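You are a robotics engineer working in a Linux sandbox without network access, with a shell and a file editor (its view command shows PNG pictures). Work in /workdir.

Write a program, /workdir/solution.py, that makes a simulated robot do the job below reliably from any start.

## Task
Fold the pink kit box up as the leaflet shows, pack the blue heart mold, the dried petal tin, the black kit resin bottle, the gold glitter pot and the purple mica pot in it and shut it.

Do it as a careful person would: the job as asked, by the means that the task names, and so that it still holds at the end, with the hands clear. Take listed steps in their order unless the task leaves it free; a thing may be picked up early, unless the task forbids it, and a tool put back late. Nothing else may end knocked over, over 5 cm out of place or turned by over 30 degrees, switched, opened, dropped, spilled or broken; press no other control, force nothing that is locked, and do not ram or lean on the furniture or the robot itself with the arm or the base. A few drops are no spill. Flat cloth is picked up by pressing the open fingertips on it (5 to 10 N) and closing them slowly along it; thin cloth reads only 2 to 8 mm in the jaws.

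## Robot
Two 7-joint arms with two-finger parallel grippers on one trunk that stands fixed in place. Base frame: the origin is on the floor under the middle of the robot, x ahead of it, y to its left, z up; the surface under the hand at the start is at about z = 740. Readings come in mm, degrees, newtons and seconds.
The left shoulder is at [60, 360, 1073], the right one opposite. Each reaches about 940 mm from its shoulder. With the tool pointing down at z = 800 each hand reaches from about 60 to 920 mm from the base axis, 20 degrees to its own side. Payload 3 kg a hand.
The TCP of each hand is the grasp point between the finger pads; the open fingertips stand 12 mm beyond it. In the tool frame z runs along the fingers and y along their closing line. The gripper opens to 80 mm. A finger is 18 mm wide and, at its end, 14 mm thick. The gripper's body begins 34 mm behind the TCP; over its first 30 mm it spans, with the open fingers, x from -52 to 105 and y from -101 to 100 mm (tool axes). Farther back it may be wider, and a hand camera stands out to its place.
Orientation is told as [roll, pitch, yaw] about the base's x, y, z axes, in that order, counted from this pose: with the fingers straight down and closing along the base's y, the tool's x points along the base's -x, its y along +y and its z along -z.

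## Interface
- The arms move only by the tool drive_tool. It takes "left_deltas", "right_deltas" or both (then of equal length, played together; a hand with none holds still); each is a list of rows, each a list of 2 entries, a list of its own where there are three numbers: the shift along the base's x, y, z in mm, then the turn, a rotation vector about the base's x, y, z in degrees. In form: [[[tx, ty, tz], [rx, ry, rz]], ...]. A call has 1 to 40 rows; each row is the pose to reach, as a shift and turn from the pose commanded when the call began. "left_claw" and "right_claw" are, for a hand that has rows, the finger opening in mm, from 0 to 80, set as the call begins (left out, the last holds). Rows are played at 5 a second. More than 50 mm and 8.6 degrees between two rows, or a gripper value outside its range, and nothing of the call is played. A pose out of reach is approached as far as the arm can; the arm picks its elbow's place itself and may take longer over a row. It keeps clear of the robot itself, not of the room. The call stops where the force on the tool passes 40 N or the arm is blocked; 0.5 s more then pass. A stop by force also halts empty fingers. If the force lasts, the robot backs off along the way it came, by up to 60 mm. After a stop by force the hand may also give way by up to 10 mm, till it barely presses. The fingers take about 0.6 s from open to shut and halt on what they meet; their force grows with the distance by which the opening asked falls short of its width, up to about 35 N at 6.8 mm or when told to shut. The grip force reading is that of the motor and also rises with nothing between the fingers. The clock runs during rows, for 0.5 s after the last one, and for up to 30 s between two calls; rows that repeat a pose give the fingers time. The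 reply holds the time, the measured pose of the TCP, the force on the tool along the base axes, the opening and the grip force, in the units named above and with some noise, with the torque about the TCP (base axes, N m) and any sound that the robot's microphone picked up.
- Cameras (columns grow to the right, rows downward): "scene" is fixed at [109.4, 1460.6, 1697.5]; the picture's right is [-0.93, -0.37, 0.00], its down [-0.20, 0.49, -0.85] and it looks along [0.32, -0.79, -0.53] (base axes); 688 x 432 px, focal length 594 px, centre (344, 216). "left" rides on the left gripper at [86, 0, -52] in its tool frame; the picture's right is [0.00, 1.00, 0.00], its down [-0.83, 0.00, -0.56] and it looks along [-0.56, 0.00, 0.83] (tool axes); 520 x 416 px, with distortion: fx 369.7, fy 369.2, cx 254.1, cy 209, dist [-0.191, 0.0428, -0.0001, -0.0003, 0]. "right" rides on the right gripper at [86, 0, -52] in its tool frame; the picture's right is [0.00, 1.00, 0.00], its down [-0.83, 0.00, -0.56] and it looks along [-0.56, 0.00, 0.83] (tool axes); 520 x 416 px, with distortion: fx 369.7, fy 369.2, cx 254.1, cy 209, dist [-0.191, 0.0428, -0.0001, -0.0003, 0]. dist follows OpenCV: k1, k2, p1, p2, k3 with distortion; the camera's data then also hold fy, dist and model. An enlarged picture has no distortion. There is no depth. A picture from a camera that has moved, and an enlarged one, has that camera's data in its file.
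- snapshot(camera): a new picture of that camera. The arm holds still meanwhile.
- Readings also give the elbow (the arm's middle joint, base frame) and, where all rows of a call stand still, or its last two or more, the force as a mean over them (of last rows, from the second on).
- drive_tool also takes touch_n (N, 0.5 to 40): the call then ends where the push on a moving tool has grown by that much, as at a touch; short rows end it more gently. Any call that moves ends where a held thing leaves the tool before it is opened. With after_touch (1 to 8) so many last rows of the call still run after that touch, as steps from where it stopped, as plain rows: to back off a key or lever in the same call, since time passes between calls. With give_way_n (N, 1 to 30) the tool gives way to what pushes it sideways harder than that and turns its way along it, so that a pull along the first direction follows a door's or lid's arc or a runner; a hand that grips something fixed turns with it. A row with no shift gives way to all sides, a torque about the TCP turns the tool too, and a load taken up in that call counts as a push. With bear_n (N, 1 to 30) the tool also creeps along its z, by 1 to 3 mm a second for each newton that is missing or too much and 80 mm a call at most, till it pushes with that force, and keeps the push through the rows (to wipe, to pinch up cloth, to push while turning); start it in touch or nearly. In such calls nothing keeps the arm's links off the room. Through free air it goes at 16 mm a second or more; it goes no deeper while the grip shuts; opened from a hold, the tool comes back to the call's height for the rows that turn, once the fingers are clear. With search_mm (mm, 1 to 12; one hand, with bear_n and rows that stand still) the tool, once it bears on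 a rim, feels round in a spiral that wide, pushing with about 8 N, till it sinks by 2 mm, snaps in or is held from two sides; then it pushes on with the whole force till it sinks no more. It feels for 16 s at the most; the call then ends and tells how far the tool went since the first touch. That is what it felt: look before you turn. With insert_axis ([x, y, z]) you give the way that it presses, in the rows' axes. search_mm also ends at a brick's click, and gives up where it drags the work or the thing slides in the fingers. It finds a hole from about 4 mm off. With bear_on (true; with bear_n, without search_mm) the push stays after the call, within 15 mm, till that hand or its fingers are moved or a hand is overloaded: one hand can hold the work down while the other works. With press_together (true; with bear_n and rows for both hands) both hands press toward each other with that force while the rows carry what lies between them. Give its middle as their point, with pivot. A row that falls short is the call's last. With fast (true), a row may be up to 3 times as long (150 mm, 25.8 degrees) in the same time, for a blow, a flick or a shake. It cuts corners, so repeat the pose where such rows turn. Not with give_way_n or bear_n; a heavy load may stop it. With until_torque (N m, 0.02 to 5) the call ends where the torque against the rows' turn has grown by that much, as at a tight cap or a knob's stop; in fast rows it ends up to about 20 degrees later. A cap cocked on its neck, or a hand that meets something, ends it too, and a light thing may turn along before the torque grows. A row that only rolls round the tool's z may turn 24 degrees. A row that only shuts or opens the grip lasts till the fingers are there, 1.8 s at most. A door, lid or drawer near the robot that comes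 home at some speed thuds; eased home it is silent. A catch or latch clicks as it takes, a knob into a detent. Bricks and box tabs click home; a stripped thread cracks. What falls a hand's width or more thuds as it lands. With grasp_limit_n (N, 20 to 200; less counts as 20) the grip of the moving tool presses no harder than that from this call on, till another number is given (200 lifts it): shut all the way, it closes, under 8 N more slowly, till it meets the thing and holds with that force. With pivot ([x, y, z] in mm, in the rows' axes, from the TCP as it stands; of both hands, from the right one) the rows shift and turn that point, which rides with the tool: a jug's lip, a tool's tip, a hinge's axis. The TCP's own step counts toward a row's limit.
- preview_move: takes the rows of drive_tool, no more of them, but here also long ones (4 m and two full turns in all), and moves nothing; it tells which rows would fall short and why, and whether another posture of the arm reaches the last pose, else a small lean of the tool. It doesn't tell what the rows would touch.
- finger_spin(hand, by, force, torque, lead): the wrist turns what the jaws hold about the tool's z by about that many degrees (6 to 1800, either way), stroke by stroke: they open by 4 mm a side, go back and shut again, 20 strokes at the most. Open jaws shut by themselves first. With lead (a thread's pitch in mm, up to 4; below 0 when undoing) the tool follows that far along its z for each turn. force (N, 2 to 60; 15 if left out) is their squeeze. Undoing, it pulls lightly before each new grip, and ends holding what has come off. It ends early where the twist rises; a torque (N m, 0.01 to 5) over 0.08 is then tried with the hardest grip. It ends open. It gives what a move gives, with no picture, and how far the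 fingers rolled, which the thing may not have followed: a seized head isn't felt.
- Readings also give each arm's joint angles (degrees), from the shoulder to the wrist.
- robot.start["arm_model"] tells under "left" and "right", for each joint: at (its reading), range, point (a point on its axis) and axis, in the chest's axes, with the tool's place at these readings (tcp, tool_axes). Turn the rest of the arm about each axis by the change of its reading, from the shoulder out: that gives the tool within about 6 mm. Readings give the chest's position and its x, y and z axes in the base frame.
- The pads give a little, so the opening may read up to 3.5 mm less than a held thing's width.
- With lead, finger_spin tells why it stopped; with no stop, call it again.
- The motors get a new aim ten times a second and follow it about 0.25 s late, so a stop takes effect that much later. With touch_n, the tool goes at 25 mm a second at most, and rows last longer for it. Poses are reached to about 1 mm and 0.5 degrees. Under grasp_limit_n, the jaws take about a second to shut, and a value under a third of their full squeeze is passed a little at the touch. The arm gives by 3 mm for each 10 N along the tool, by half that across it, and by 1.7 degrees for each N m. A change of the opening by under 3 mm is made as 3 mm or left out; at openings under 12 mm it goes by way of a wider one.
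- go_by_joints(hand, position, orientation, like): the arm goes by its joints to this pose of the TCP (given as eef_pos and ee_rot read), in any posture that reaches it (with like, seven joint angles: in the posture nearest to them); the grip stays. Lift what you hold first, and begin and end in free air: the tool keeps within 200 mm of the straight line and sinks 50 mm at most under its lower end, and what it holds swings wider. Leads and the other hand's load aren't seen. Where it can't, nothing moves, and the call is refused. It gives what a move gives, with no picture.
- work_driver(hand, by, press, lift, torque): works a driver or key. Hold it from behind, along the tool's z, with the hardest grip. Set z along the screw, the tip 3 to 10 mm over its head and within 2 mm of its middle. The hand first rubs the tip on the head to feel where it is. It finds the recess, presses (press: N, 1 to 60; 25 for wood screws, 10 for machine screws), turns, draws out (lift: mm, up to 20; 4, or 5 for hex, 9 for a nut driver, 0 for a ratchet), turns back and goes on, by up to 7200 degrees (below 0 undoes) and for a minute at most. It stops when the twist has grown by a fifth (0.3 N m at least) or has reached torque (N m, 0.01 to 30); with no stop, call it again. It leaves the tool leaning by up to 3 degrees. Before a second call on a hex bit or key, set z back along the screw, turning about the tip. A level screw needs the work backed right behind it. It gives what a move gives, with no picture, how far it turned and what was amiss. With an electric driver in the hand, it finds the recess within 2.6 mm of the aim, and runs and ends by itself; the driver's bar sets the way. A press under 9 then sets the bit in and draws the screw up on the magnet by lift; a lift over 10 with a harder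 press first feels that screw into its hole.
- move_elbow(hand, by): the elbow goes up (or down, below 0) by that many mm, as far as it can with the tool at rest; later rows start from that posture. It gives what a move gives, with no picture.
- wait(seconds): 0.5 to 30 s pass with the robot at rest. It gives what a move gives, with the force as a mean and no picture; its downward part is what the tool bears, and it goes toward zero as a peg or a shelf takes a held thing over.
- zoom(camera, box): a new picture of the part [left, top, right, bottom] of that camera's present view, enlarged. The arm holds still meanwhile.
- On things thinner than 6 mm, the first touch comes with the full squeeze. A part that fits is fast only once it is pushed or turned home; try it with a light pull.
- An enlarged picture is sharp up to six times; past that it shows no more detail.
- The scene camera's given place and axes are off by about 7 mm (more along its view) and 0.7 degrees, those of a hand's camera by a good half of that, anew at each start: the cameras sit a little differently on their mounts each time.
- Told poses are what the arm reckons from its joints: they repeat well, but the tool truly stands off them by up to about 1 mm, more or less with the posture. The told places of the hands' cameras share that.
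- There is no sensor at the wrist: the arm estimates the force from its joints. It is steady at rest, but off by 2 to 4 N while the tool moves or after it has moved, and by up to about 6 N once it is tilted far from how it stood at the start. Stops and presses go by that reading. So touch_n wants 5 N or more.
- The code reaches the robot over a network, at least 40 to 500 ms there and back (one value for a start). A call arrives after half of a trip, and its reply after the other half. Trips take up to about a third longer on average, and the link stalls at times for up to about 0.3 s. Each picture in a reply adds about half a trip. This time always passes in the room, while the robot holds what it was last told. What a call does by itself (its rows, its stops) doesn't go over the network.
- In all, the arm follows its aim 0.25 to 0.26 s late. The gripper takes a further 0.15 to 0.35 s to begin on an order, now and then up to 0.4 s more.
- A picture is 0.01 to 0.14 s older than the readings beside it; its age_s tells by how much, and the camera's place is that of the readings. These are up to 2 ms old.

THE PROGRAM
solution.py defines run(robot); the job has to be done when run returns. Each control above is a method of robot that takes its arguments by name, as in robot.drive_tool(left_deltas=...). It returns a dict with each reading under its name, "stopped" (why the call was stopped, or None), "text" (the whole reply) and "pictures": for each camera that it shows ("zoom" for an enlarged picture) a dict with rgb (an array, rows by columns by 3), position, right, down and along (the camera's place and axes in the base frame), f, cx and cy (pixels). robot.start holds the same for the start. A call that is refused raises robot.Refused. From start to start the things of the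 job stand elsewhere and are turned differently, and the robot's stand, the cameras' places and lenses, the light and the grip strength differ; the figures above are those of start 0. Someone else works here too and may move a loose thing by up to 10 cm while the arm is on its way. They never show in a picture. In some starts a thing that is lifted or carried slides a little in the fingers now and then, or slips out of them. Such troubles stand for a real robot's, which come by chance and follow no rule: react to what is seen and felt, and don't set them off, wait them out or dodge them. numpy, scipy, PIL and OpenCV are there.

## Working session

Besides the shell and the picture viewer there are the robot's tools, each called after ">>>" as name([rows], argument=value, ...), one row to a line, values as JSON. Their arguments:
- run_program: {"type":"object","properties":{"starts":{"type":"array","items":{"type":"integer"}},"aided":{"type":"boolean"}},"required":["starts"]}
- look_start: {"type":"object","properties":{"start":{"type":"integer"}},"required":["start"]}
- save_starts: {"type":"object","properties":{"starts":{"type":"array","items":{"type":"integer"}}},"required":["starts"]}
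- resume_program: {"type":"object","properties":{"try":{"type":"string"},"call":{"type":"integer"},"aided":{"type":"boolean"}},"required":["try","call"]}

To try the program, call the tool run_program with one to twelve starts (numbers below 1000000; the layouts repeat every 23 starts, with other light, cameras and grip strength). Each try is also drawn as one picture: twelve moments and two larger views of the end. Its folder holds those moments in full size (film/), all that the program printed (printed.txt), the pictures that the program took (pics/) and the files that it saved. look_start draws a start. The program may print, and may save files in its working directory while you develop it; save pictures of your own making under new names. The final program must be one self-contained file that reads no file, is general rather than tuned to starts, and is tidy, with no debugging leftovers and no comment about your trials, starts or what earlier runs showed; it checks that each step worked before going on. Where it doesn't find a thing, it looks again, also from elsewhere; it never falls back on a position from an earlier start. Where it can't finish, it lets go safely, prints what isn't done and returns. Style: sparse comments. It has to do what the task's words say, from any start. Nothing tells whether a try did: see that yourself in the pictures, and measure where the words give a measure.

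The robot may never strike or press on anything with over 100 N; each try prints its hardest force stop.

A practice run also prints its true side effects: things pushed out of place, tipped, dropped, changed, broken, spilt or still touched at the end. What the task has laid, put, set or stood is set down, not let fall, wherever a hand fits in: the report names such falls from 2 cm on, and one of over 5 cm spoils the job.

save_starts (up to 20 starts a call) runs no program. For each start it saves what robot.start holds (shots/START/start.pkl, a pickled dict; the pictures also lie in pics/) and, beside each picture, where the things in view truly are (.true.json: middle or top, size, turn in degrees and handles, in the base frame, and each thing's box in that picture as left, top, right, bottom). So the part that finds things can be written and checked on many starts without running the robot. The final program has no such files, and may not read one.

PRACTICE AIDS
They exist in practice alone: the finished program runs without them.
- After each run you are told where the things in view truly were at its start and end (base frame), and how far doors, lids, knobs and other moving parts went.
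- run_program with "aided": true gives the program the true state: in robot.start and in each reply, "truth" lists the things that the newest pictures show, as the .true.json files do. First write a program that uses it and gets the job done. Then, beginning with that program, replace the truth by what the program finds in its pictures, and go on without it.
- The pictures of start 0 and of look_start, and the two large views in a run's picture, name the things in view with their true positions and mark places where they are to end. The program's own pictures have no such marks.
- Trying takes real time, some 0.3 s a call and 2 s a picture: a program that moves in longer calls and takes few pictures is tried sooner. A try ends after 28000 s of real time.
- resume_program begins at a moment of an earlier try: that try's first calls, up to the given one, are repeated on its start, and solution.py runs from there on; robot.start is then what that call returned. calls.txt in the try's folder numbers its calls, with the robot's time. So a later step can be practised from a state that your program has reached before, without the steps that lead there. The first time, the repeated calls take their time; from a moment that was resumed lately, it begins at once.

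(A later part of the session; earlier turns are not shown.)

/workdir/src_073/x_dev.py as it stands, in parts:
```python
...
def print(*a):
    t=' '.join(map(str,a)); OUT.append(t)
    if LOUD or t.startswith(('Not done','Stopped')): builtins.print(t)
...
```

```bash
cd /workdir; for s in 146 149; do echo == $s; python3 - <<E
import re
L=[l.split() for l in open('runs/073_start$s/calls.txt')]
prev=0; out=[]
for l in L:
    try: n=int(l[0]); t=float(l[1])
    except: continue
    if n>175 and n<300: out.append(f"{n}{'S' if l[3]=='snapshot' else ':%.1f'%(t-prev)}")
    prev=t
print(' '.join(out))
E
ls runs/073_start$s/pics | grep png | tr '\n' ' ' | cut -c450-; echo; done; grep -l "slipped" runs/0[5-6]*/out.txt runs/070*/out.txt 2>/dev/null | xargs grep -L DROP
```

```text
== 146
176:8.9 177:4.3 178:2.5 179:1.3 180:4.3 181:2.0 182:2.1 183:1.3 184:3.7 185S 186S 187:7.9 188:2.5 189S 190:4.0 191S 192:2.6 193S 194:1.5 195:3.2 196:2.2 197:2.1 198:1.7 199:1.3 200:3.1 201S 202:3.6 203S 204:6.2 205S 206:2.9 207S 208:1.8 209:3.1 210:2.3 211:3.5 212:4.8 213:1.6 214:2.1 215:1.7 216:4.1 217S 218:4.1 219S 220:2.6 221S 222:1.6 223:3.1 224:2.1 225:2.7 226:1.8 227:1.2 228:3.4 229S 230:3.6 231S 232:5.1 233:2.3 234:2.4 235:2.0 236:1.7 237:3.7 238S 239S 240:4.9 241:2.7 242S 243:4.1 244S 245:3.7 246S 247:4.6 248S 249:2.8 250S 251:1.8 252:3.5 253:2.1 254:4.3 255:4.7 256:1.7 257:2.1 258:1.7 259:4.1 260S 261:4.4 262S 263:2.5 264S 265:1.6 266:3.1 267:2.1 268:4.0 269:4.8 270:1.6 271:2.1 272:1.7 273:2.1 274S 275:4.3 276S 277:2.6 278S 279:1.6 280:3.0 281:2.2 282:4.1 283:4.7 284:1.7 285:2.1 286:1.7 287:4.1 288S 289:3.8 290S 291:2.6 292S 293:1.6 294:3.1 295:2.3 296:4.5 297:4.8 298:1.6 299:2.1
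_left.png 213_right.png 226_left.png 227_right.png 230_right.png 233_right.png 235_right.png 243_right.png 245_right.png 248_right.png 250_right.png 260_right.png 263_right.png 265_right.png 273_right.png 275_right.png 283_left.png 284_right.png 287_right.png 289_right.png 291_right.png 293_right.png 295_right.png 306_right.png 308_right.png 310_right.png 321_right.png 323_right.png 325_right.png 336_right.png 338_right.png 340_right.png 351_right.png 353_left.png 354_right.png 373_left.png 374_right.png 

== 149
176:4.1 177:1.6 178:1.8 179:1.1 180:3.5 181S 182S 183:6.6 184:2.3 185S 186:3.7 187S 188:2.4 189S 190:1.2 191:2.9 192:2.6 193:4.1 194:4.5 195:1.4 196:1.9 197:1.5 198:3.8 199S 200:3.8 201S 202:2.3 203S 204:1.2 205:2.9 206:2.7 207:3.7 208:4.4 209:1.5 210:2.3 211:1.4 212:3.9 213S 214:4.2 215S 216:2.3 217S 218:1.2 219:2.9 220:2.6 221:2.2 222:1.4 223:1.1 224:2.2 225S 226:3.2 227S 228:5.7 229:2.9 230:1.8 231:1.9 232:1.3 233:3.4 234S 235S 236:3.9 237:2.5 238S 239:3.8 240S 241:3.3 242S 243:5.1 244S 245:2.6 246S 247:1.5 248:3.3 249:2.4 250:3.1 251:4.5 252:1.4 253:1.9 254:1.4 255:1.9 256S 257:3.8 258S 259:2.4 260S 261:1.2 262:2.9 263:2.6 264:4.1 265:4.4 266:1.5 267:1.6 268:1.7 269:3.8 270S 271:3.8 272S 273:2.2 274S 275:1.4 276:2.9 277:2.6 278:3.7 279:4.6 280:1.5 281:1.8 282:1.5 283:3.9 284S 285:3.9 286S 287S 288:4.0 289:6.0 290:4.5 291:3.5 292:2.2 293:1.7 294:2.2 295:1.7 296:2.1 297:4.2 298:1.7 299:2.2
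_left.png 205_right.png 218_left.png 219_right.png 222_right.png 225_right.png 227_right.png 238_right.png 240_right.png 242_right.png 253_right.png 255_right.png 257_right.png 265_right.png 268_right.png 275_left.png 276_right.png 279_right.png 281_right.png 284_right.png 286_right.png 288_right.png 298_right.png 301_right.png 303_right.png 313_right.png 315_right.png 318_right.png 328_right.png 330_left.png 331_right.png 351_left.png 352_right.png 
```

```bash
cd /workdir; ls runs/073_start146/pics | grep png | tr '\n' ' ' | cut -c300-470; echo; python3 - <<'E'
import cv2,numpy as np,glob,os
def L(s): 
    d=f'runs/073_start{s}'; 
    calls=[int(l.split()[0]) for l in open(d+'/calls.txt') if l.strip().endswith('snapshot')]
    return dict(zip(calls,sorted(glob.glob(d+'/pics/*.png'))[3:]))
a,b=L(146),L(149)
ims=[a[201],a[203],a[207],a[229],a[231],a[248],b[225],b[227],b[244]]
t=[cv2.resize(cv2.imread(p),None,fx=.8,fy=.8,interpolation=cv2.INTER_AREA) for p in ims]
cv2.imwrite('pics/a.png',np.vstack([np.hstack(t[i:i+3]) for i in (0,3,6)]))
E
```

```text
3_right.png 126_left.png 127_right.png 157_left.png 158_right.png 166_left.png 167_right.png 182_left.png 183_right.png 198_left.png 199_right.png 212_left.png 213_right.p
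```

View /workdir/pics/a.png

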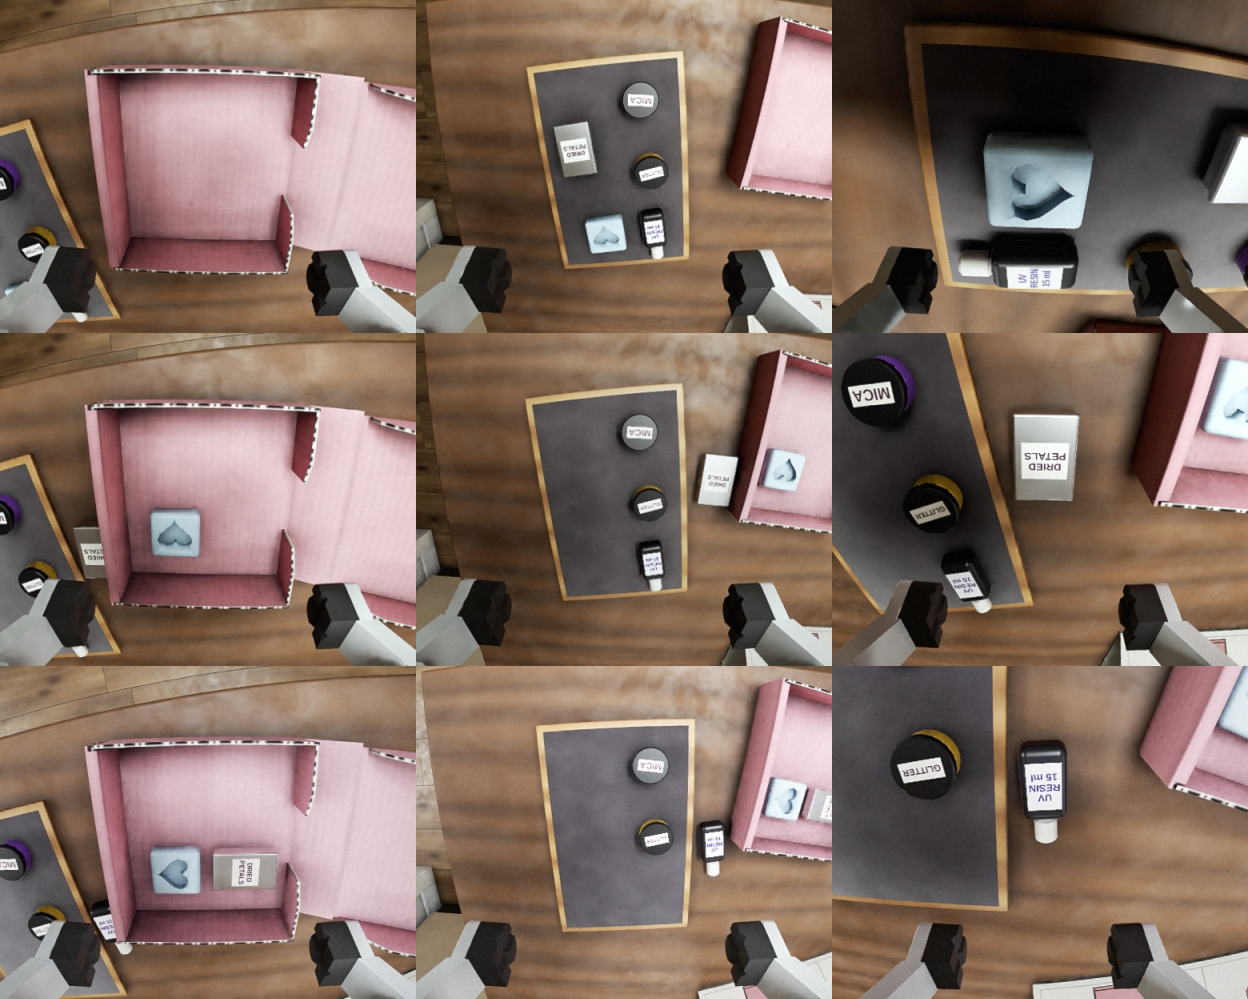

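>>> run_program(starts=[152,153,154,155,156,157,158,159,160,161,162,163], aided=false)

```text
start 152: the program ran to its end; ended at 668 s after 292 calls; force stops 0; side effects: none; picture: runs/074_start152/film.png
truly, at the start (base frame, mm): pink kit box middle [649.0, 187.0, 741.0], turned 24.0 degrees; blue heart mold middle [779.0, -207.0, 757.0], turned -107.0 degrees; pink kit box inside top [648.0, 189.0, 743.0], turned 24.0 degrees; dried petal tin middle [652.0, -180.0, 757.0], turned -99.0 degrees; black kit resin bottle middle [792.0, -123.0, 758.0], turned -98.0 degrees; gold glitter pot middle [704.0, -104.0, 759.0], turned -92.0 degrees; purple mica pot middle [620.0, -92.0, 759.0], turned -110.0 degrees; pink kit box left side middle [541.0, 138.0, 741.0], turned to 0.0 degrees (shut 90.0, open 0.0); kit goods board middle [700.0, -146.0, 744.0], turned -102.0 degrees; pink kit box left back ear middle [495.0, 241.0, 741.0], turned to 0.0 degrees (shut 90.0, open 0.0); pink kit box left front ear middle [588.0, 36.0, 741.0], turned to -0.0 degrees (shut 90.0, open 0.0); pink kit box back wall middle [602.0, 290.0, 741.0], turned to -0.0 degrees (shut 90.0, open 0.0); pink kit box front wall middle [696.0, 84.0, 741.0], turned to -0.0 degrees (shut 90.0, open 0.0); pink kit box left lid wing middle [458.0, 347.0, 741.0], turned to 0.0 degrees (shut 90.0, open 0.0); pink kit box wall top middle [708.0, 57.0, 741.0], turned to -0.0 degrees (shut 90.0, open 0.0); pink kit box inner wall middle [721.0, 30.0, 741.0], turned to -0.0 degrees (shut 90.0, open 0.0)
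truly, at the end (base frame, mm): pink kit box middle [609.0, 82.0, 741.0], turned -8.0 degrees; pink kit box wall top middle [598.0, 0.0, 794.0], turned to 92.4 degrees (shut 90.0, open 0.0); pink kit box front wall middle [598.0, -4.0, 768.0], turned to 89.5 degrees (shut 90.0, open 0.0); pink kit box lid flap middle [599.0, 8.0, 770.0], turned to 86.7 degrees (shut 90.0, open 0.0); pink kit box inner wall middle [599.0, 3.0, 768.0], turned to 86.8 degrees (shut 90.0, open 0.0); pink kit box back wall middle [621.0, 169.0, 768.0], turned to 87.7 degrees (shut 90.0, open 0.0); pink kit box left lid wing middle [525.0, 98.0, 773.0], turned to 93.4 degrees (shut 90.0, open 0.0); pink kit box left side middle [518.0, 95.0, 768.0], turned to 89.5 degrees (shut 90.0, open 0.0); pink kit box lid middle [610.0, 89.0, 793.0], turned to 93.1 degrees (shut 90.0, open 0.0); kit goods board middle [700.0, -146.0, 744.0], turned -102.0 degrees; pink kit box right side middle [700.0, 70.0, 768.0], turned to 89.5 degrees (shut 90.0, open 0.0); kit box leaflet middle [998.0, 212.0, 873.0], turned -83.0 degrees
truly, parts that move: pink kit box left side turns from 90 (shut) to 0 (open) degrees: 0 at the start, 0 to 158.7 on the way, 89.5 at the end; pink kit box left back ear turns from 90 (shut) to 0 (open) degrees: 0 at the start, -70.7 to 171.7 on the way, 89.5 at the end; pink kit box left front ear turns from 90 (shut) to 0 (open) degrees: -0 at the start, -70.7 to 156.6 on the way, 89.6 at the end; pink kit box back wall turns from 90 (shut) to 0 (open) degrees: -0 at the start, -0.3 to 90.5 on the way, 87.7 at the end; pink kit box front wall turns from 90 (shut) to 0 (open) degrees: -0 at the start, -0 to 90.5 on the way, 89.5 at the end; pink kit box left lid wing turns from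 90 (shut) to 0 (open) degrees: 0 at the start, 0 to 172 on the way, 93.4 at the end; pink kit box wall top turns from 90 (shut) to 0 (open) degrees: -0 at the start, -0 to 132.3 on the way, 92.4 at the end; pink kit box inner wall turns from 90 (shut) to 0 (open) degrees: -0 at the start, -0.8 to 110.9 on the way, 86.8 at the end

start 153: the program ran to its end; ended at 646 s after 279 calls; force stops 0; side effects: none; picture: runs/074_start153/film.png
truly, at the start (base frame, mm): pink kit box middle [708.0, 176.0, 741.0], turned 5.0 degrees; blue heart mold middle [757.0, -206.0, 757.0], turned -105.0 degrees; pink kit box inside top [708.0, 178.0, 743.0], turned 5.0 degrees; dried petal tin middle [628.0, -184.0, 757.0], turned -97.0 degrees; black kit resin bottle middle [766.0, -121.0, 758.0], turned -96.0 degrees; gold glitter pot middle [677.0, -106.0, 759.0], turned -90.0 degrees; purple mica pot middle [592.0, -98.0, 759.0], turned -108.0 degrees; pink kit box left back ear middle [580.0, 277.0, 741.0], turned to 0.0 degrees (shut 90.0, open 0.0); kit goods board middle [675.0, -148.0, 744.0], turned -100.0 degrees; pink kit box left side middle [590.0, 165.0, 741.0], turned to 0.0 degrees (shut 90.0, open 0.0); pink kit box left lid wing middle [579.0, 389.0, 741.0], turned to 0.0 degrees (shut 90.0, open 0.0); pink kit box back wall middle [697.0, 289.0, 741.0], turned to -0.0 degrees (shut 90.0, open 0.0); pink kit box left front ear middle [601.0, 53.0, 741.0], turned to -0.0 degrees (shut 90.0, open 0.0); pink kit box lid middle [687.0, 396.0, 741.0], turned to 0.0 degrees (shut 90.0, open 0.0); pink kit box front wall middle [718.0, 63.0, 741.0], turned to -0.0 degrees (shut 90.0, open 0.0); pink kit box right back ear middle [815.0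, 299.0, 741.0], turned to 0.0 degrees (shut 90.0, open 0.0)
truly, at the end (base frame, mm): pink kit box middle [607.0, 83.0, 741.0], turned -7.0 degrees; pink kit box wall top middle [597.0, 0.0, 794.0], turned to 92.2 degrees (shut 90.0, open 0.0); pink kit box front wall middle [597.0, -4.0, 768.0], turned to 89.5 degrees (shut 90.0, open 0.0); pink kit box inner wall middle [598.0, 3.0, 768.0], turned to 87.0 degrees (shut 90.0, open 0.0); pink kit box lid flap middle [598.0, 8.0, 770.0], turned to 86.5 degrees (shut 90.0, open 0.0); pink kit box back wall middle [618.0, 170.0, 768.0], turned to 87.7 degrees (shut 90.0, open 0.0); pink kit box left lid wing middle [523.0, 97.0, 773.0], turned to 93.7 degrees (shut 90.0, open 0.0); pink kit box left side middle [516.0, 93.0, 768.0], turned to 89.5 degrees (shut 90.0, open 0.0); pink kit box lid middle [608.0, 90.0, 793.0], turned to 93.2 degrees (shut 90.0, open 0.0); kit goods board middle [675.0, -148.0, 744.0], turned -100.0 degrees; pink kit box right side middle [698.0, 72.0, 768.0], turned to 89.6 degrees (shut 90.0, open 0.0)
truly, parts that move: pink kit box left back ear turns from 90 (shut) to 0 (open) degrees: 0 at the start, -73.9 to 172 on the way, 89.5 at the end; pink kit box left side turns from 90 (shut) to 0 (open) degrees: 0 at the start, 0 to 159.8 on the way, 89.5 at the end; pink kit box left lid wing turns from 90 (shut) to 0 (open) degrees: 0 at the start, 0 to 172 on the way, 93.7 at the end; pink kit box back wall turns from 90 (shut) to 0 (open) degrees: -0 at the start, -0.4 to 90.5 on the way, 87.7 at the end; pink kit box left front ear turns from 90 (shut) to 0 (open) degrees: -0 at the start, -73.9 to 156.7 on the way, 89.6 at the end; pink kit box lid turns from 90 (shut) to 0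 (open) degrees: 0 at the start, -1.1 to 93.2 on the way, 93.2 at the end; pink kit box front wall turns from 90 (shut) to 0 (open) degrees: -0 at the start, -0 to 90.5 on the way, 89.5 at the end; pink kit box right back ear turns from 90 (shut) to 0 (open) degrees: 0 at the start, -73.3 to 172 on the way, 89.5 at the end

start 154: the program ran to its end; ended at 670 s after 285 calls; force stops 0; side effects: none; picture: runs/074_start154/film.png
truly, at the start (base frame, mm): pink kit box middle [609.0, 185.0, 741.0], turned 7.0 degrees; blue heart mold middle [736.0, -196.0, 757.0], turned -101.0 degrees; pink kit box inside top [609.0, 187.0, 743.0], turned 7.0 degrees; dried petal tin middle [607.0, -182.0, 757.0], turned -93.0 degrees; black kit resin bottle middle [740.0, -111.0, 758.0], turned -92.0 degrees; gold glitter pot middle [651.0, -101.0, 759.0], turned -86.0 degrees; purple mica pot middle [566.0, -98.0, 759.0], turned -104.0 degrees; pink kit box back wall middle [596.0, 298.0, 741.0], turned to -0.0 degrees (shut 90.0, open 0.0); pink kit box left back ear middle [479.0, 283.0, 741.0], turned to 0.0 degrees (shut 90.0, open 0.0); pink kit box left side middle [491.0, 172.0, 741.0], turned to -0.0 degrees (shut 90.0, open 0.0); pink kit box right back ear middle [713.0, 311.0, 741.0], turned to 0.0 degrees (shut 90.0, open 0.0); pink kit box right side middle [726.0, 199.0, 741.0], turned to 0.0 degrees (shut 90.0, open 0.0); pink kit box lid middle [583.0, 405.0, 741.0], turned to 0.0 degrees (shut 90.0, open 0.0); pink kit box front wall middle [622.0, 73.0, 741.0], turned to -0.0 degrees (shut 90.0, open 0.0); pink kit box left lid wing middle [476.0, 396.0, 741.0], turned to 0.0 degrees (shut 90.0, open 0.0); pink kit box right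 lid wing middle [690.0, 421.0, 741.0], turned to 0.0 degrees (shut 90.0, open 0.0)
truly, at the end (base frame, mm): pink kit box middle [606.0, 87.0, 741.0], turned -8.0 degrees; pink kit box wall top middle [594.0, 4.0, 794.0], turned to 90.9 degrees (shut 90.0, open 0.0); pink kit box front wall middle [594.0, 1.0, 768.0], turned to 89.5 degrees (shut 90.0, open 0.0); pink kit box lid flap middle [595.0, 13.0, 772.0], turned to 87.2 degrees (shut 90.0, open 0.0); pink kit box inner wall middle [595.0, 8.0, 768.0], turned to 88.3 degrees (shut 90.0, open 0.0); pink kit box back wall middle [618.0, 174.0, 768.0], turned to 87.7 degrees (shut 90.0, open 0.0); pink kit box left lid wing middle [522.0, 103.0, 773.0], turned to 94.0 degrees (shut 90.0, open 0.0); pink kit box left side middle [515.0, 100.0, 768.0], turned to 89.3 degrees (shut 90.0, open 0.0); pink kit box lid middle [607.0, 94.0, 794.0], turned to 92.6 degrees (shut 90.0, open 0.0); kit goods board middle [651.0, -144.0, 744.0], turned -96.0 degrees; pink kit box right side middle [697.0, 75.0, 768.0], turned to 89.3 degrees (shut 90.0, open 0.0)
truly, parts that move: pink kit box back wall turns from 90 (shut) to 0 (open) degrees: -0 at the start, -0.5 to 90.5 on the way, 87.7 at the end; pink kit box left back ear turns from 90 (shut) to 0 (open) degrees: 0 at the start, -72.7 to 172 on the way, 89.5 at the end; pink kit box left side turns from 90 (shut) to 0 (open) degrees: -0 at the start, -0 to 159.4 on the way, 89.3 at the end; pink kit box right back ear turns from 90 (shut) to 0 (open) degrees: 0 at the start, -72.9 to 172 on the way, 89.5 at the end; pink kit box right side turns from 90 (shut) to 0 (open) degrees: 0 at the start, 0 to 159.3 on the way, 89.3 at the end; pink kit box lid turns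 from 90 (shut) to 0 (open) degrees: 0 at the start, -1 to 92.6 on the way, 92.6 at the end; pink kit box front wall turns from 90 (shut) to 0 (open) degrees: -0 at the start, -0 to 90.5 on the way, 89.5 at the end; pink kit box left lid wing turns from 90 (shut) to 0 (open) degrees: 0 at the start, 0 to 172 on the way, 94 at the end

start 155: the program ran to its end; ended at 696 s after 292 calls; force stops 0; side effects: none; picture: runs/074_start155/film.png
truly, at the start (base frame, mm): pink kit box middle [624.0, 202.0, 741.0], turned -7.0 degrees; blue heart mold middle [769.0, -185.0, 757.0], turned -95.0 degrees; pink kit box inside top [625.0, 203.0, 743.0], turned -7.0 degrees; dried petal tin middle [639.0, -184.0, 757.0], turned -87.0 degrees; black kit resin bottle middle [764.0, -100.0, 758.0], turned -86.0 degrees; gold glitter pot middle [674.0, -99.0, 759.0], turned -80.0 degrees; purple mica pot middle [589.0, -105.0, 759.0], turned -98.0 degrees; pink kit box left side middle [507.0, 216.0, 741.0], turned to 0.0 degrees (shut 90.0, open 0.0); pink kit box left back ear middle [521.0, 327.0, 741.0], turned to 0.0 degrees (shut 90.0, open 0.0); pink kit box back wall middle [638.0, 314.0, 741.0], turned to -0.0 degrees (shut 90.0, open 0.0); pink kit box left front ear middle [494.0, 104.0, 741.0], turned to -0.0 degrees (shut 90.0, open 0.0); pink kit box front wall middle [611.0, 89.0, 741.0], turned to -0.0 degrees (shut 90.0, open 0.0); pink kit box wall top middle [607.0, 59.0, 741.0], turned to -0.0 degrees (shut 90.0, open 0.0); pink kit box left lid wing middle [545.0, 438.0, 741.0], turned to 0.0 degrees (shut 90.0, open 0.0); pink kit box right side middle [742.0, 187.0, 741.0], turned to 0.0 degrees (shut 90.0, open 0.0);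 pink kit box lid middle [651.0, 421.0, 741.0], turned to 0.0 degrees (shut 90.0, open 0.0)
truly, at the end (base frame, mm): pink kit box middle [606.0, 85.0, 741.0], turned -9.0 degrees; pink kit box wall top middle [593.0, 2.0, 794.0], turned to 93.3 degrees (shut 90.0, open 0.0); pink kit box front wall middle [593.0, -1.0, 768.0], turned to 89.5 degrees (shut 90.0, open 0.0); pink kit box lid flap middle [594.0, 10.0, 770.0], turned to 86.6 degrees (shut 90.0, open 0.0); pink kit box inner wall middle [594.0, 6.0, 768.0], turned to 85.9 degrees (shut 90.0, open 0.0); pink kit box back wall middle [619.0, 171.0, 768.0], turned to 87.7 degrees (shut 90.0, open 0.0); pink kit box left lid wing middle [522.0, 101.0, 773.0], turned to 94.4 degrees (shut 90.0, open 0.0); pink kit box left side middle [515.0, 98.0, 768.0], turned to 89.8 degrees (shut 90.0, open 0.0); pink kit box lid middle [607.0, 92.0, 793.0], turned to 93.2 degrees (shut 90.0, open 0.0); kit goods board middle [679.0, -141.0, 744.0], turned -90.0 degrees; pink kit box right lid wing middle [690.0, 76.0, 773.0], turned to 95.5 degrees (shut 90.0, open 0.0); pink kit box right side middle [696.0, 71.0, 768.0], turned to 89.7 degrees (shut 90.0, open 0.0)
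truly, parts that move: pink kit box left side turns from 90 (shut) to 0 (open) degrees: 0 at the start, 0 to 160.1 on the way, 89.8 at the end; pink kit box left back ear turns from 90 (shut) to 0 (open) degrees: 0 at the start, -75.1 to 172 on the way, 89.5 at the end; pink kit box back wall turns from 90 (shut) to 0 (open) degrees: -0 at the start, -0.4 to 90.5 on the way, 87.7 at the end; pink kit box left front ear turns from 90 (shut) to 0 (open) degrees: -0 at the start, -75.1 to 157.4 on the way, 89.6 at the end; pink kit box front wall turns from 90 (shut) to 0 (open) degrees: -0 at the start, -0 to 90.5 on the way, 89.5 at the end; pink kit box wall top turns from 90 (shut) to 0 (open) degrees: -0 at the start, -0 to 132.7 on the way, 93.3 at the end; pink kit box left lid wing turns from 90 (shut) to 0 (open) degrees: 0 at the start, 0 to 172 on the way, 94.4 at the end; pink kit box right side turns from 90 (shut) to 0 (open) degrees: 0 at the start, 0 to 159.2 on the way, 89.7 at the end
The dried petal tin slipped out of the fingers.

start 156: the program ran to its end; ended at 708 s after 294 calls; force stops 0; side effects: none; picture: runs/074_start156/film.png
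truly, at the start (base frame, mm): pink kit box middle [655.0, 206.0, 741.0], turned 9.0 degrees; blue heart mold middle [765.0, -210.0, 757.0], turned -106.0 degrees; pink kit box inside top [654.0, 208.0, 743.0], turned 9.0 degrees; dried petal tin middle [637.0, -185.0, 757.0], turned -98.0 degrees; black kit resin bottle middle [776.0, -126.0, 758.0], turned -97.0 degrees; gold glitter pot middle [687.0, -109.0, 759.0], turned -91.0 degrees; purple mica pot middle [603.0, -98.0, 759.0], turned -109.0 degrees; pink kit box left side middle [538.0, 187.0, 741.0], turned to 0.0 degrees (shut 90.0, open 0.0); pink kit box left back ear middle [520.0, 298.0, 741.0], turned to 0.0 degrees (shut 90.0, open 0.0); pink kit box back wall middle [637.0, 318.0, 741.0], turned to -0.0 degrees (shut 90.0, open 0.0); pink kit box left front ear middle [556.0, 76.0, 741.0], turned to -0.0 degrees (shut 90.0, open 0.0); kit goods board middle [684.0, -151.0, 744.0], turned -101.0 degrees; pink kit box front wall middle [673.0, 94.0, 741.0], turned to -0.0 degrees (shut 90.0, open 0.0); pink kit box wall top middle [678.0, 65.0, 741.0], turned to -0.0 degrees (shut 90.0, open 0.0); pink kit box right side middle [771.0, 225.0, 741.0], turned to 0.0 degrees (shut 90.0, open 0.0); pink kit box left lid wing middle [513.0, 411.0, 741.0], turned to 0.0 degrees (shut 90.0, open 0.0)
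truly, at the end (base frame, mm): pink kit box middle [606.0, 86.0, 741.0], turned -8.0 degrees; pink kit box wall top middle [594.0, 3.0, 794.0], turned to 92.9 degrees (shut 90.0, open 0.0); pink kit box front wall middle [594.0, 0.0, 768.0], turned to 89.5 degrees (shut 90.0, open 0.0); pink kit box lid flap middle [596.0, 11.0, 770.0], turned to 86.6 degrees (shut 90.0, open 0.0); pink kit box inner wall middle [595.0, 7.0, 768.0], turned to 86.4 degrees (shut 90.0, open 0.0); pink kit box back wall middle [619.0, 173.0, 768.0], turned to 87.7 degrees (shut 90.0, open 0.0); pink kit box left lid wing middle [522.0, 102.0, 773.0], turned to 94.5 degrees (shut 90.0, open 0.0); pink kit box left side middle [515.0, 99.0, 768.0], turned to 89.5 degrees (shut 90.0, open 0.0); pink kit box lid middle [607.0, 93.0, 793.0], turned to 93.2 degrees (shut 90.0, open 0.0); kit goods board middle [684.0, -151.0, 744.0], turned -101.0 degrees; pink kit box right lid wing middle [691.0, 78.0, 773.0], turned to 95.7 degrees (shut 90.0, open 0.0); pink kit box right side middle [697.0, 73.0, 768.0], turned to 89.6 degrees (shut 90.0, open 0.0); kit box leaflet middle [1015.0, 230.0, 873.0], turned -86.0 degrees
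truly, parts that move: pink kit box left side turns from 90 (shut) to 0 (open) degrees: 0 at the start, 0 to 159.5 on the way, 89.5 at the end; pink kit box left back ear turns from 90 (shut) to 0 (open) degrees: 0 at the start, -73.1 to 168.3 on the way, 89.5 at the end; pink kit box back wall turns from 90 (shut) to 0 (open) degrees: -0 at the start, -0.6 to 90.5 on the way, 87.7 at the end; pink kit box left front ear turns from 90 (shut) to 0 (open) degrees: -0 at the start, -73.1 to 156 on the way, 89.6 at the end; pink kit box front wall turns from 90 (shut) to 0 (open) degrees: -0 at the start, -0 to 90.5 on the way, 89.5 at the end; pink kit box wall top turns from 90 (shut) to 0 (open) degrees: -0 at the start, -0 to 136.2 on the way, 92.9 at the end; pink kit box right side turns from 90 (shut) to 0 (open) degrees: 0 at the start, 0 to 159.8 on the way, 89.6 at the end; pink kit box left lid wing turns from 90 (shut) to 0 (open) degrees: 0 at the start, 0 to 172 on the way, 94.5 at the end
The dried petal tin slipped out of the fingers.

start 157: the program ran to its end; ended at 718 s after 286 calls; force stops 0; side effects: none; picture: runs/074_start157/film.png
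truly, at the start (base frame, mm): pink kit box middle [628.0, 176.0, 741.0], turned 35.0 degrees; blue heart mold middle [774.0, -175.0, 757.0], turned -82.0 degrees; pink kit box inside top [628.0, 178.0, 743.0], turned 35.0 degrees; dried petal tin middle [647.0, -203.0, 757.0], turned -74.0 degrees; black kit resin bottle middle [750.0, -93.0, 758.0], turned -73.0 degrees; gold glitter pot middle [662.0, -113.0, 759.0], turned -67.0 degrees; purple mica pot middle [581.0, -137.0, 759.0], turned -85.0 degrees; pink kit box left back ear middle [467.0, 202.0, 741.0], turned to 0.0 degrees (shut 90.0, open 0.0); pink kit box back wall middle [564.0, 270.0, 741.0], turned to -0.0 degrees (shut 90.0, open 0.0); kit goods board middle [676.0, -153.0, 744.0], turned -77.0 degrees; pink kit box left lid wing middle [412.0, 300.0, 741.0], turned to 0.0 degrees (shut 90.0, open 0.0); pink kit box lid middle [503.0, 358.0, 741.0], turned to 0.0 degrees (shut 90.0, open 0.0); pink kit box left side middle [531.0, 109.0, 741.0], turned to 0.0 degrees (shut 90.0, open 0.0); pink kit box right back ear middle [662.0, 336.0, 741.0], turned to 0.0 degrees (shut 90.0, open 0.0); pink kit box right lid wing middle [589.0, 423.0, 741.0], turned to 0.0 degrees (shut 90.0, open 0.0); pink kit box lid flap middle [444.0, 444.0, 741.0], turned to 0.0 degrees (shut 90.0, open 0.0)
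truly, at the end (base frame, mm): pink kit box middle [605.0, 83.0, 741.0], turned -8.0 degrees; pink kit box wall top middle [593.0, 0.0, 795.0], turned to 85.2 degrees (shut 90.0, open 0.0); pink kit box front wall middle [593.0, -3.0, 768.0], turned to 89.5 degrees (shut 90.0, open 0.0); pink kit box lid flap middle [594.0, 8.0, 772.0], turned to 87.7 degrees (shut 90.0, open 0.0); pink kit box inner wall middle [594.0, 4.0, 769.0], turned to 94.0 degrees (shut 90.0, open 0.0); pink kit box back wall middle [617.0, 170.0, 768.0], turned to 88.0 degrees (shut 90.0, open 0.0); pink kit box left lid wing middle [521.0, 98.0, 774.0], turned to 95.0 degrees (shut 90.0, open 0.0); pink kit box lid middle [605.0, 90.0, 794.0], turned to 92.1 degrees (shut 90.0, open 0.0); pink kit box left side middle [514.0, 96.0, 768.0], turned to 89.3 degrees (shut 90.0, open 0.0); kit goods board middle [676.0, -153.0, 744.0], turned -77.0 degrees; pink kit box right lid wing middle [689.0, 75.0, 774.0], turned to 95.8 degrees (shut 90.0, open 0.0); pink kit box right side middle [696.0, 71.0, 768.0], turned to 89.3 degrees (shut 90.0, open 0.0); kit box leaflet middle [1001.0, 218.0, 873.0], turned -74.0 degrees
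truly, parts that move: pink kit box left back ear turns from 90 (shut) to 0 (open) degrees: 0 at the start, -73.9 to 171.8 on the way, 90 at the end; pink kit box back wall turns from 90 (shut) to 0 (open) degrees: -0 at the start, -0.7 to 90.5 on the way, 88 at the end; pink kit box left lid wing turns from 90 (shut) to 0 (open) degrees: 0 at the start, 0 to 172 on the way, 95 at the end; pink kit box lid turns from 90 (shut) to 0 (open) degrees: 0 at the start, -1 to 92.1 on the way, 92.1 at the end; pink kit box left side turns from 90 (shut) to 0 (open) degrees: 0 at the start, 0 to 159.7 on the way, 89.3 at the end; pink kit box right back ear turns from 90 (shut) to 0 (open) degrees: 0 at the start, -73.6 to 172 on the way, 90 at the end; pink kit box right lid wing turns from 90 (shut) to 0 (open) degrees: 0 at the start, 0 to 172 on the way, 95.8 at the end; pink kit box lid flap turns from 90 (shut) to 0 (open) degrees: 0 at the start, 0 to 112.8 on the way, 87.7 at the end

start 158: the program ran to its end; ended at 757 s after 289 calls; force stops 1, the hardest at 40 N; side effects: none; picture: runs/074_start158/film.png
truly, at the start (base frame, mm): pink kit box middle [667.0, 178.0, 741.0], turned -3.0 degrees; blue heart mold middle [765.0, -184.0, 757.0], turned -91.0 degrees; pink kit box inside top [668.0, 180.0, 743.0], turned -3.0 degrees; dried petal tin middle [636.0, -193.0, 757.0], turned -83.0 degrees; black kit resin bottle middle [755.0, -100.0, 758.0], turned -82.0 degrees; gold glitter pot middle [665.0, -106.0, 759.0], turned -76.0 degrees; purple mica pot middle [580.0, -118.0, 759.0], turned -94.0 degrees; pink kit box back wall middle [673.0, 292.0, 741.0], turned to -0.0 degrees (shut 90.0, open 0.0); pink kit box left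 back ear middle [555.0, 296.0, 741.0], turned to 0.0 degrees (shut 90.0, open 0.0); pink kit box lid middle [678.0, 399.0, 741.0], turned to 0.0 degrees (shut 90.0, open 0.0); kit goods board middle [673.0, -148.0, 744.0], turned -86.0 degrees; pink kit box left lid wing middle [571.0, 408.0, 741.0], turned to 0.0 degrees (shut 90.0, open 0.0); pink kit box left side middle [549.0, 184.0, 741.0], turned to 0.0 degrees (shut 90.0, open 0.0); pink kit box right back ear middle [791.0, 285.0, 741.0], turned to 0.0 degrees (shut 90.0, open 0.0); pink kit box right lid wing middle [786.0, 398.0, 741.0], turned to 0.0 degrees (shut 90.0, open 0.0); pink kit box right side middle [785.0, 173.0, 741.0], turned to 0.0 degrees (shut 90.0, open 0.0)
truly, at the end (base frame, mm): pink kit box middle [608.0, 83.0, 741.0], turned -8.0 degrees; pink kit box wall top middle [597.0, 0.0, 794.0], turned to 94.0 degrees (shut 90.0, open 0.0); pink kit box front wall middle [596.0, -3.0, 768.0], turned to 89.5 degrees (shut 90.0, open 0.0); pink kit box lid flap middle [598.0, 8.0, 770.0], turned to 86.7 degrees (shut 90.0, open 0.0); pink kit box inner wall middle [597.0, 4.0, 768.0], turned to 85.2 degrees (shut 90.0, open 0.0); pink kit box back wall middle [620.0, 170.0, 768.0], turned to 87.7 degrees (shut 90.0, open 0.0); pink kit box left lid wing middle [524.0, 98.0, 773.0], turned to 95.8 degrees (shut 90.0, open 0.0); pink kit box left side middle [517.0, 95.0, 768.0], turned to 89.9 degrees (shut 90.0, open 0.0); pink kit box lid middle [609.0, 90.0, 793.0], turned to 93.0 degrees (shut 90.0, open 0.0); kit goods board middle [673.0, -148.0, 744.0], turned -86.0 degrees; pink kit box right lid wing middle [692.0, 75.0, 773.0], turned to 96.4 degrees (shut 90.0, open 0.0);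 pink kit box right side middle [699.0, 70.0, 768.0], turned to 89.7 degrees (shut 90.0, open 0.0)
truly, parts that move: pink kit box back wall turns from 90 (shut) to 0 (open) degrees: -0 at the start, -0.3 to 90.5 on the way, 87.7 at the end; pink kit box left back ear turns from 90 (shut) to 0 (open) degrees: 0 at the start, -74.2 to 172 on the way, 89.5 at the end; pink kit box lid turns from 90 (shut) to 0 (open) degrees: 0 at the start, -1 to 93 on the way, 93 at the end; pink kit box left lid wing turns from 90 (shut) to 0 (open) degrees: 0 at the start, 0 to 172 on the way, 95.8 at the end; pink kit box left side turns from 90 (shut) to 0 (open) degrees: 0 at the start, 0 to 159.8 on the way, 89.9 at the end; pink kit box right back ear turns from 90 (shut) to 0 (open) degrees: 0 at the start, -73.4 to 170.4 on the way, 89.5 at the end; pink kit box right lid wing turns from 90 (shut) to 0 (open) degrees: 0 at the start, 0 to 172 on the way, 96.4 at the end; pink kit box right side turns from 90 (shut) to 0 (open) degrees: 0 at the start, 0 to 159.4 on the way, 89.7 at the end

start 159: the program ran to its end; ended at 657 s after 289 calls; force stops 0; side effects: none; picture: runs/074_start159/film.png
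truly, at the start (base frame, mm): pink kit box middle [677.0, 220.0, 741.0], turned 2.0 degrees; blue heart mold middle [772.0, -188.0, 757.0], turned -95.0 degrees; pink kit box inside top [677.0, 222.0, 743.0], turned 2.0 degrees; dried petal tin middle [642.0, -187.0, 757.0], turned -87.0 degrees; black kit resin bottle middle [767.0, -103.0, 758.0], turned -86.0 degrees; gold glitter pot middle [677.0, -102.0, 759.0], turned -80.0 degrees; purple mica pot middle [592.0, -108.0, 759.0], turned -98.0 degrees; kit goods board middle [682.0, -144.0, 744.0], turned -90.0 degrees; pink kit box left side middle [559.0, 216.0, 741.0], turned to 0.0 degrees (shut 90.0, open 0.0); pink kit box left front ear middle [564.0, 103.0, 741.0], turned to -0.0 degrees (shut 90.0, open 0.0); pink kit box left back ear middle [555.0, 328.0, 741.0], turned to 0.0 degrees (shut 90.0, open 0.0); pink kit box inner wall middle [684.0, 48.0, 741.0], turned to -0.0 degrees (shut 90.0, open 0.0); pink kit box wall top middle [683.0, 77.0, 741.0], turned to -0.0 degrees (shut 90.0, open 0.0); pink kit box front wall middle [682.0, 107.0, 741.0], turned to -0.0 degrees (shut 90.0, open 0.0); pink kit box back wall middle [673.0, 333.0, 741.0], turned to -0.0 degrees (shut 90.0, open 0.0); pink kit box left lid wing middle [562.0, 441.0, 741.0], turned to 0.0 degrees (shut 90.0, open 0.0)
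truly, at the end (base frame, mm): pink kit box middle [608.0, 78.0, 741.0], turned -8.0 degrees; pink kit box wall top middle [597.0, -5.0, 794.0], turned to 90.7 degrees (shut 90.0, open 0.0); pink kit box lid flap middle [599.0, 3.0, 773.0], turned to 87.8 degrees (shut 90.0, open 0.0); pink kit box front wall middle [597.0, -8.0, 768.0], turned to 89.5 degrees (shut 90.0, open 0.0); pink kit box inner wall middle [598.0, -1.0, 768.0], turned to 88.6 degrees (shut 90.0, open 0.0); pink kit box back wall middle [620.0, 165.0, 768.0], turned to 87.9 degrees (shut 90.0, open 0.0); pink kit box left lid wing middle [524.0, 92.0, 774.0], turned to 93.8 degrees (shut 90.0, open 0.0); pink kit box left side middle [517.0, 90.0, 768.0], turned to 89.3 degrees (shut 90.0, open 0.0); pink kit box lid middle [609.0, 85.0, 795.0], turned to 91.9 degrees (shut 90.0, open 0.0); kit goods board middle [682.0, -144.0, 744.0], turned -90.0 degrees; pink kit box right side middle [699.0, 66.0, 768.0], turned to 89.3 degrees (shut 90.0, open 0.0); kit box leaflet middle [996.0, 237.0, 873.0], turned -99.0 degrees
truly, parts that move: pink kit box left side turns from 90 (shut) to 0 (open) degrees: 0 at the start, 0 to 159.2 on the way, 89.3 at the end; pink kit box left front ear turns from 90 (shut) to 0 (open) degrees: -0 at the start, -72.3 to 156.9 on the way, 89.6 at the end; pink kit box left back ear turns from 90 (shut) to 0 (open) degrees: 0 at the start, -72.3 to 172 on the way, 89.5 at the end; pink kit box inner wall turns from 90 (shut) to 0 (open) degrees: -0 at the start, -1.5 to 104.8 on the way, 88.6 at the end; pink kit box wall top turns from 90 (shut) to 0 (open) degrees: -0 at the start, -0 to 133 on the way, 90.7 at the end; pink kit box front wall turns from 90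 (shut) to 0 (open) degrees: -0 at the start, -0 to 90.5 on the way, 89.5 at the end; pink kit box back wall turns from 90 (shut) to 0 (open) degrees: -0 at the start, -0.4 to 90.5 on the way, 87.9 at the end; pink kit box left lid wing turns from 90 (shut) to 0 (open) degrees: 0 at the start, 0 to 172 on the way, 93.8 at the end

start 160: the program ran to its end; ended at 700 s after 298 calls; force stops 0; side effects: none; picture: runs/074_start160/film.png
truly, at the start (base frame, mm): pink kit box middle [604.0, 163.0, 741.0], turned -13.0 degrees; blue heart mold middle [764.0, -192.0, 757.0], turned -93.0 degrees; pink kit box inside top [605.0, 165.0, 743.0], turned -13.0 degrees; dried petal tin middle [634.0, -196.0, 757.0], turned -85.0 degrees; black kit resin bottle middle [757.0, -107.0, 758.0], turned -84.0 degrees; gold glitter pot middle [667.0, -110.0, 759.0], turned -78.0 degrees; purple mica pot middle [582.0, -119.0, 759.0], turned -96.0 degrees; pink kit box back wall middle [631.0, 273.0, 741.0], turned to -0.0 degrees (shut 90.0, open 0.0); pink kit box right side middle [719.0, 136.0, 741.0], turned to 0.0 degrees (shut 90.0, open 0.0); pink kit box right back ear middle [745.0, 245.0, 741.0], turned to 0.0 degrees (shut 90.0, open 0.0); pink kit box left side middle [489.0, 191.0, 741.0], turned to -0.0 degrees (shut 90.0, open 0.0); pink kit box front wall middle [578.0, 53.0, 741.0], turned to -0.0 degrees (shut 90.0, open 0.0); pink kit box left back ear middle [516.0, 300.0, 741.0], turned to 0.0 degrees (shut 90.0, open 0.0); kit goods board middle [673.0, -152.0, 744.0], turned -88.0 degrees; pink kit box right front ear middle [693.0, 26.0, 741.0], turned to -0.0 degrees (shut 90.0, open 0.0); pink kit box wall top middle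 [571.0, 24.0, 741.0], turned to -0.0 degrees (shut 90.0, open 0.0)
truly, at the end (base frame, mm): pink kit box wall top middle [600.0, -1.0, 794.0], turned to 94.2 degrees (shut 90.0, open 0.0); pink kit box front wall middle [600.0, -5.0, 768.0], turned to 89.5 degrees (shut 90.0, open 0.0); pink kit box inner wall middle [601.0, 2.0, 768.0], turned to 85.0 degrees (shut 90.0, open 0.0); pink kit box lid flap middle [602.0, 7.0, 769.0], turned to 86.2 degrees (shut 90.0, open 0.0); pink kit box back wall middle [622.0, 168.0, 768.0], turned to 87.7 degrees (shut 90.0, open 0.0); pink kit box left lid wing middle [527.0, 97.0, 772.0], turned to 93.9 degrees (shut 90.0, open 0.0); pink kit box left side middle [520.0, 93.0, 768.0], turned to 89.9 degrees (shut 90.0, open 0.0); pink kit box lid middle [612.0, 89.0, 793.0], turned to 93.6 degrees (shut 90.0, open 0.0); kit goods board middle [673.0, -152.0, 744.0], turned -88.0 degrees; pink kit box right side middle [702.0, 70.0, 768.0], turned to 89.9 degrees (shut 90.0, open 0.0); kit box leaflet middle [1004.0, 201.0, 873.0], turned -104.0 degrees
truly, parts that move: pink kit box back wall turns from 90 (shut) to 0 (open) degrees: -0 at the start, -0.4 to 90.5 on the way, 87.7 at the end; pink kit box right side turns from 90 (shut) to 0 (open) degrees: 0 at the start, 0 to 159.3 on the way, 89.9 at the end; pink kit box right back ear turns from 90 (shut) to 0 (open) degrees: 0 at the start, -73.2 to 172 on the way, 89.5 at the end; pink kit box left side turns from 90 (shut) to 0 (open) degrees: -0 at the start, -0 to 159.3 on the way, 89.9 at the end; pink kit box front wall turns from 90 (shut) to 0 (open) degrees: -0 at the start, -0 to 90.5 on the way, 89.5 at the end; pink kit box left back ear turns from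 90 (shut) to 0 (open) degrees: 0 at the start, -72.5 to 172 on the way, 89.5 at the end; pink kit box right front ear turns from 90 (shut) to 0 (open) degrees: -0 at the start, -73.3 to 155.9 on the way, 89.6 at the end; pink kit box wall top turns from 90 (shut) to 0 (open) degrees: -0 at the start, -0 to 132.8 on the way, 94.2 at the end

start 161: the program ran to its end; ended at 714 s after 297 calls; force stops 0; side effects: none; picture: runs/074_start161/film.png
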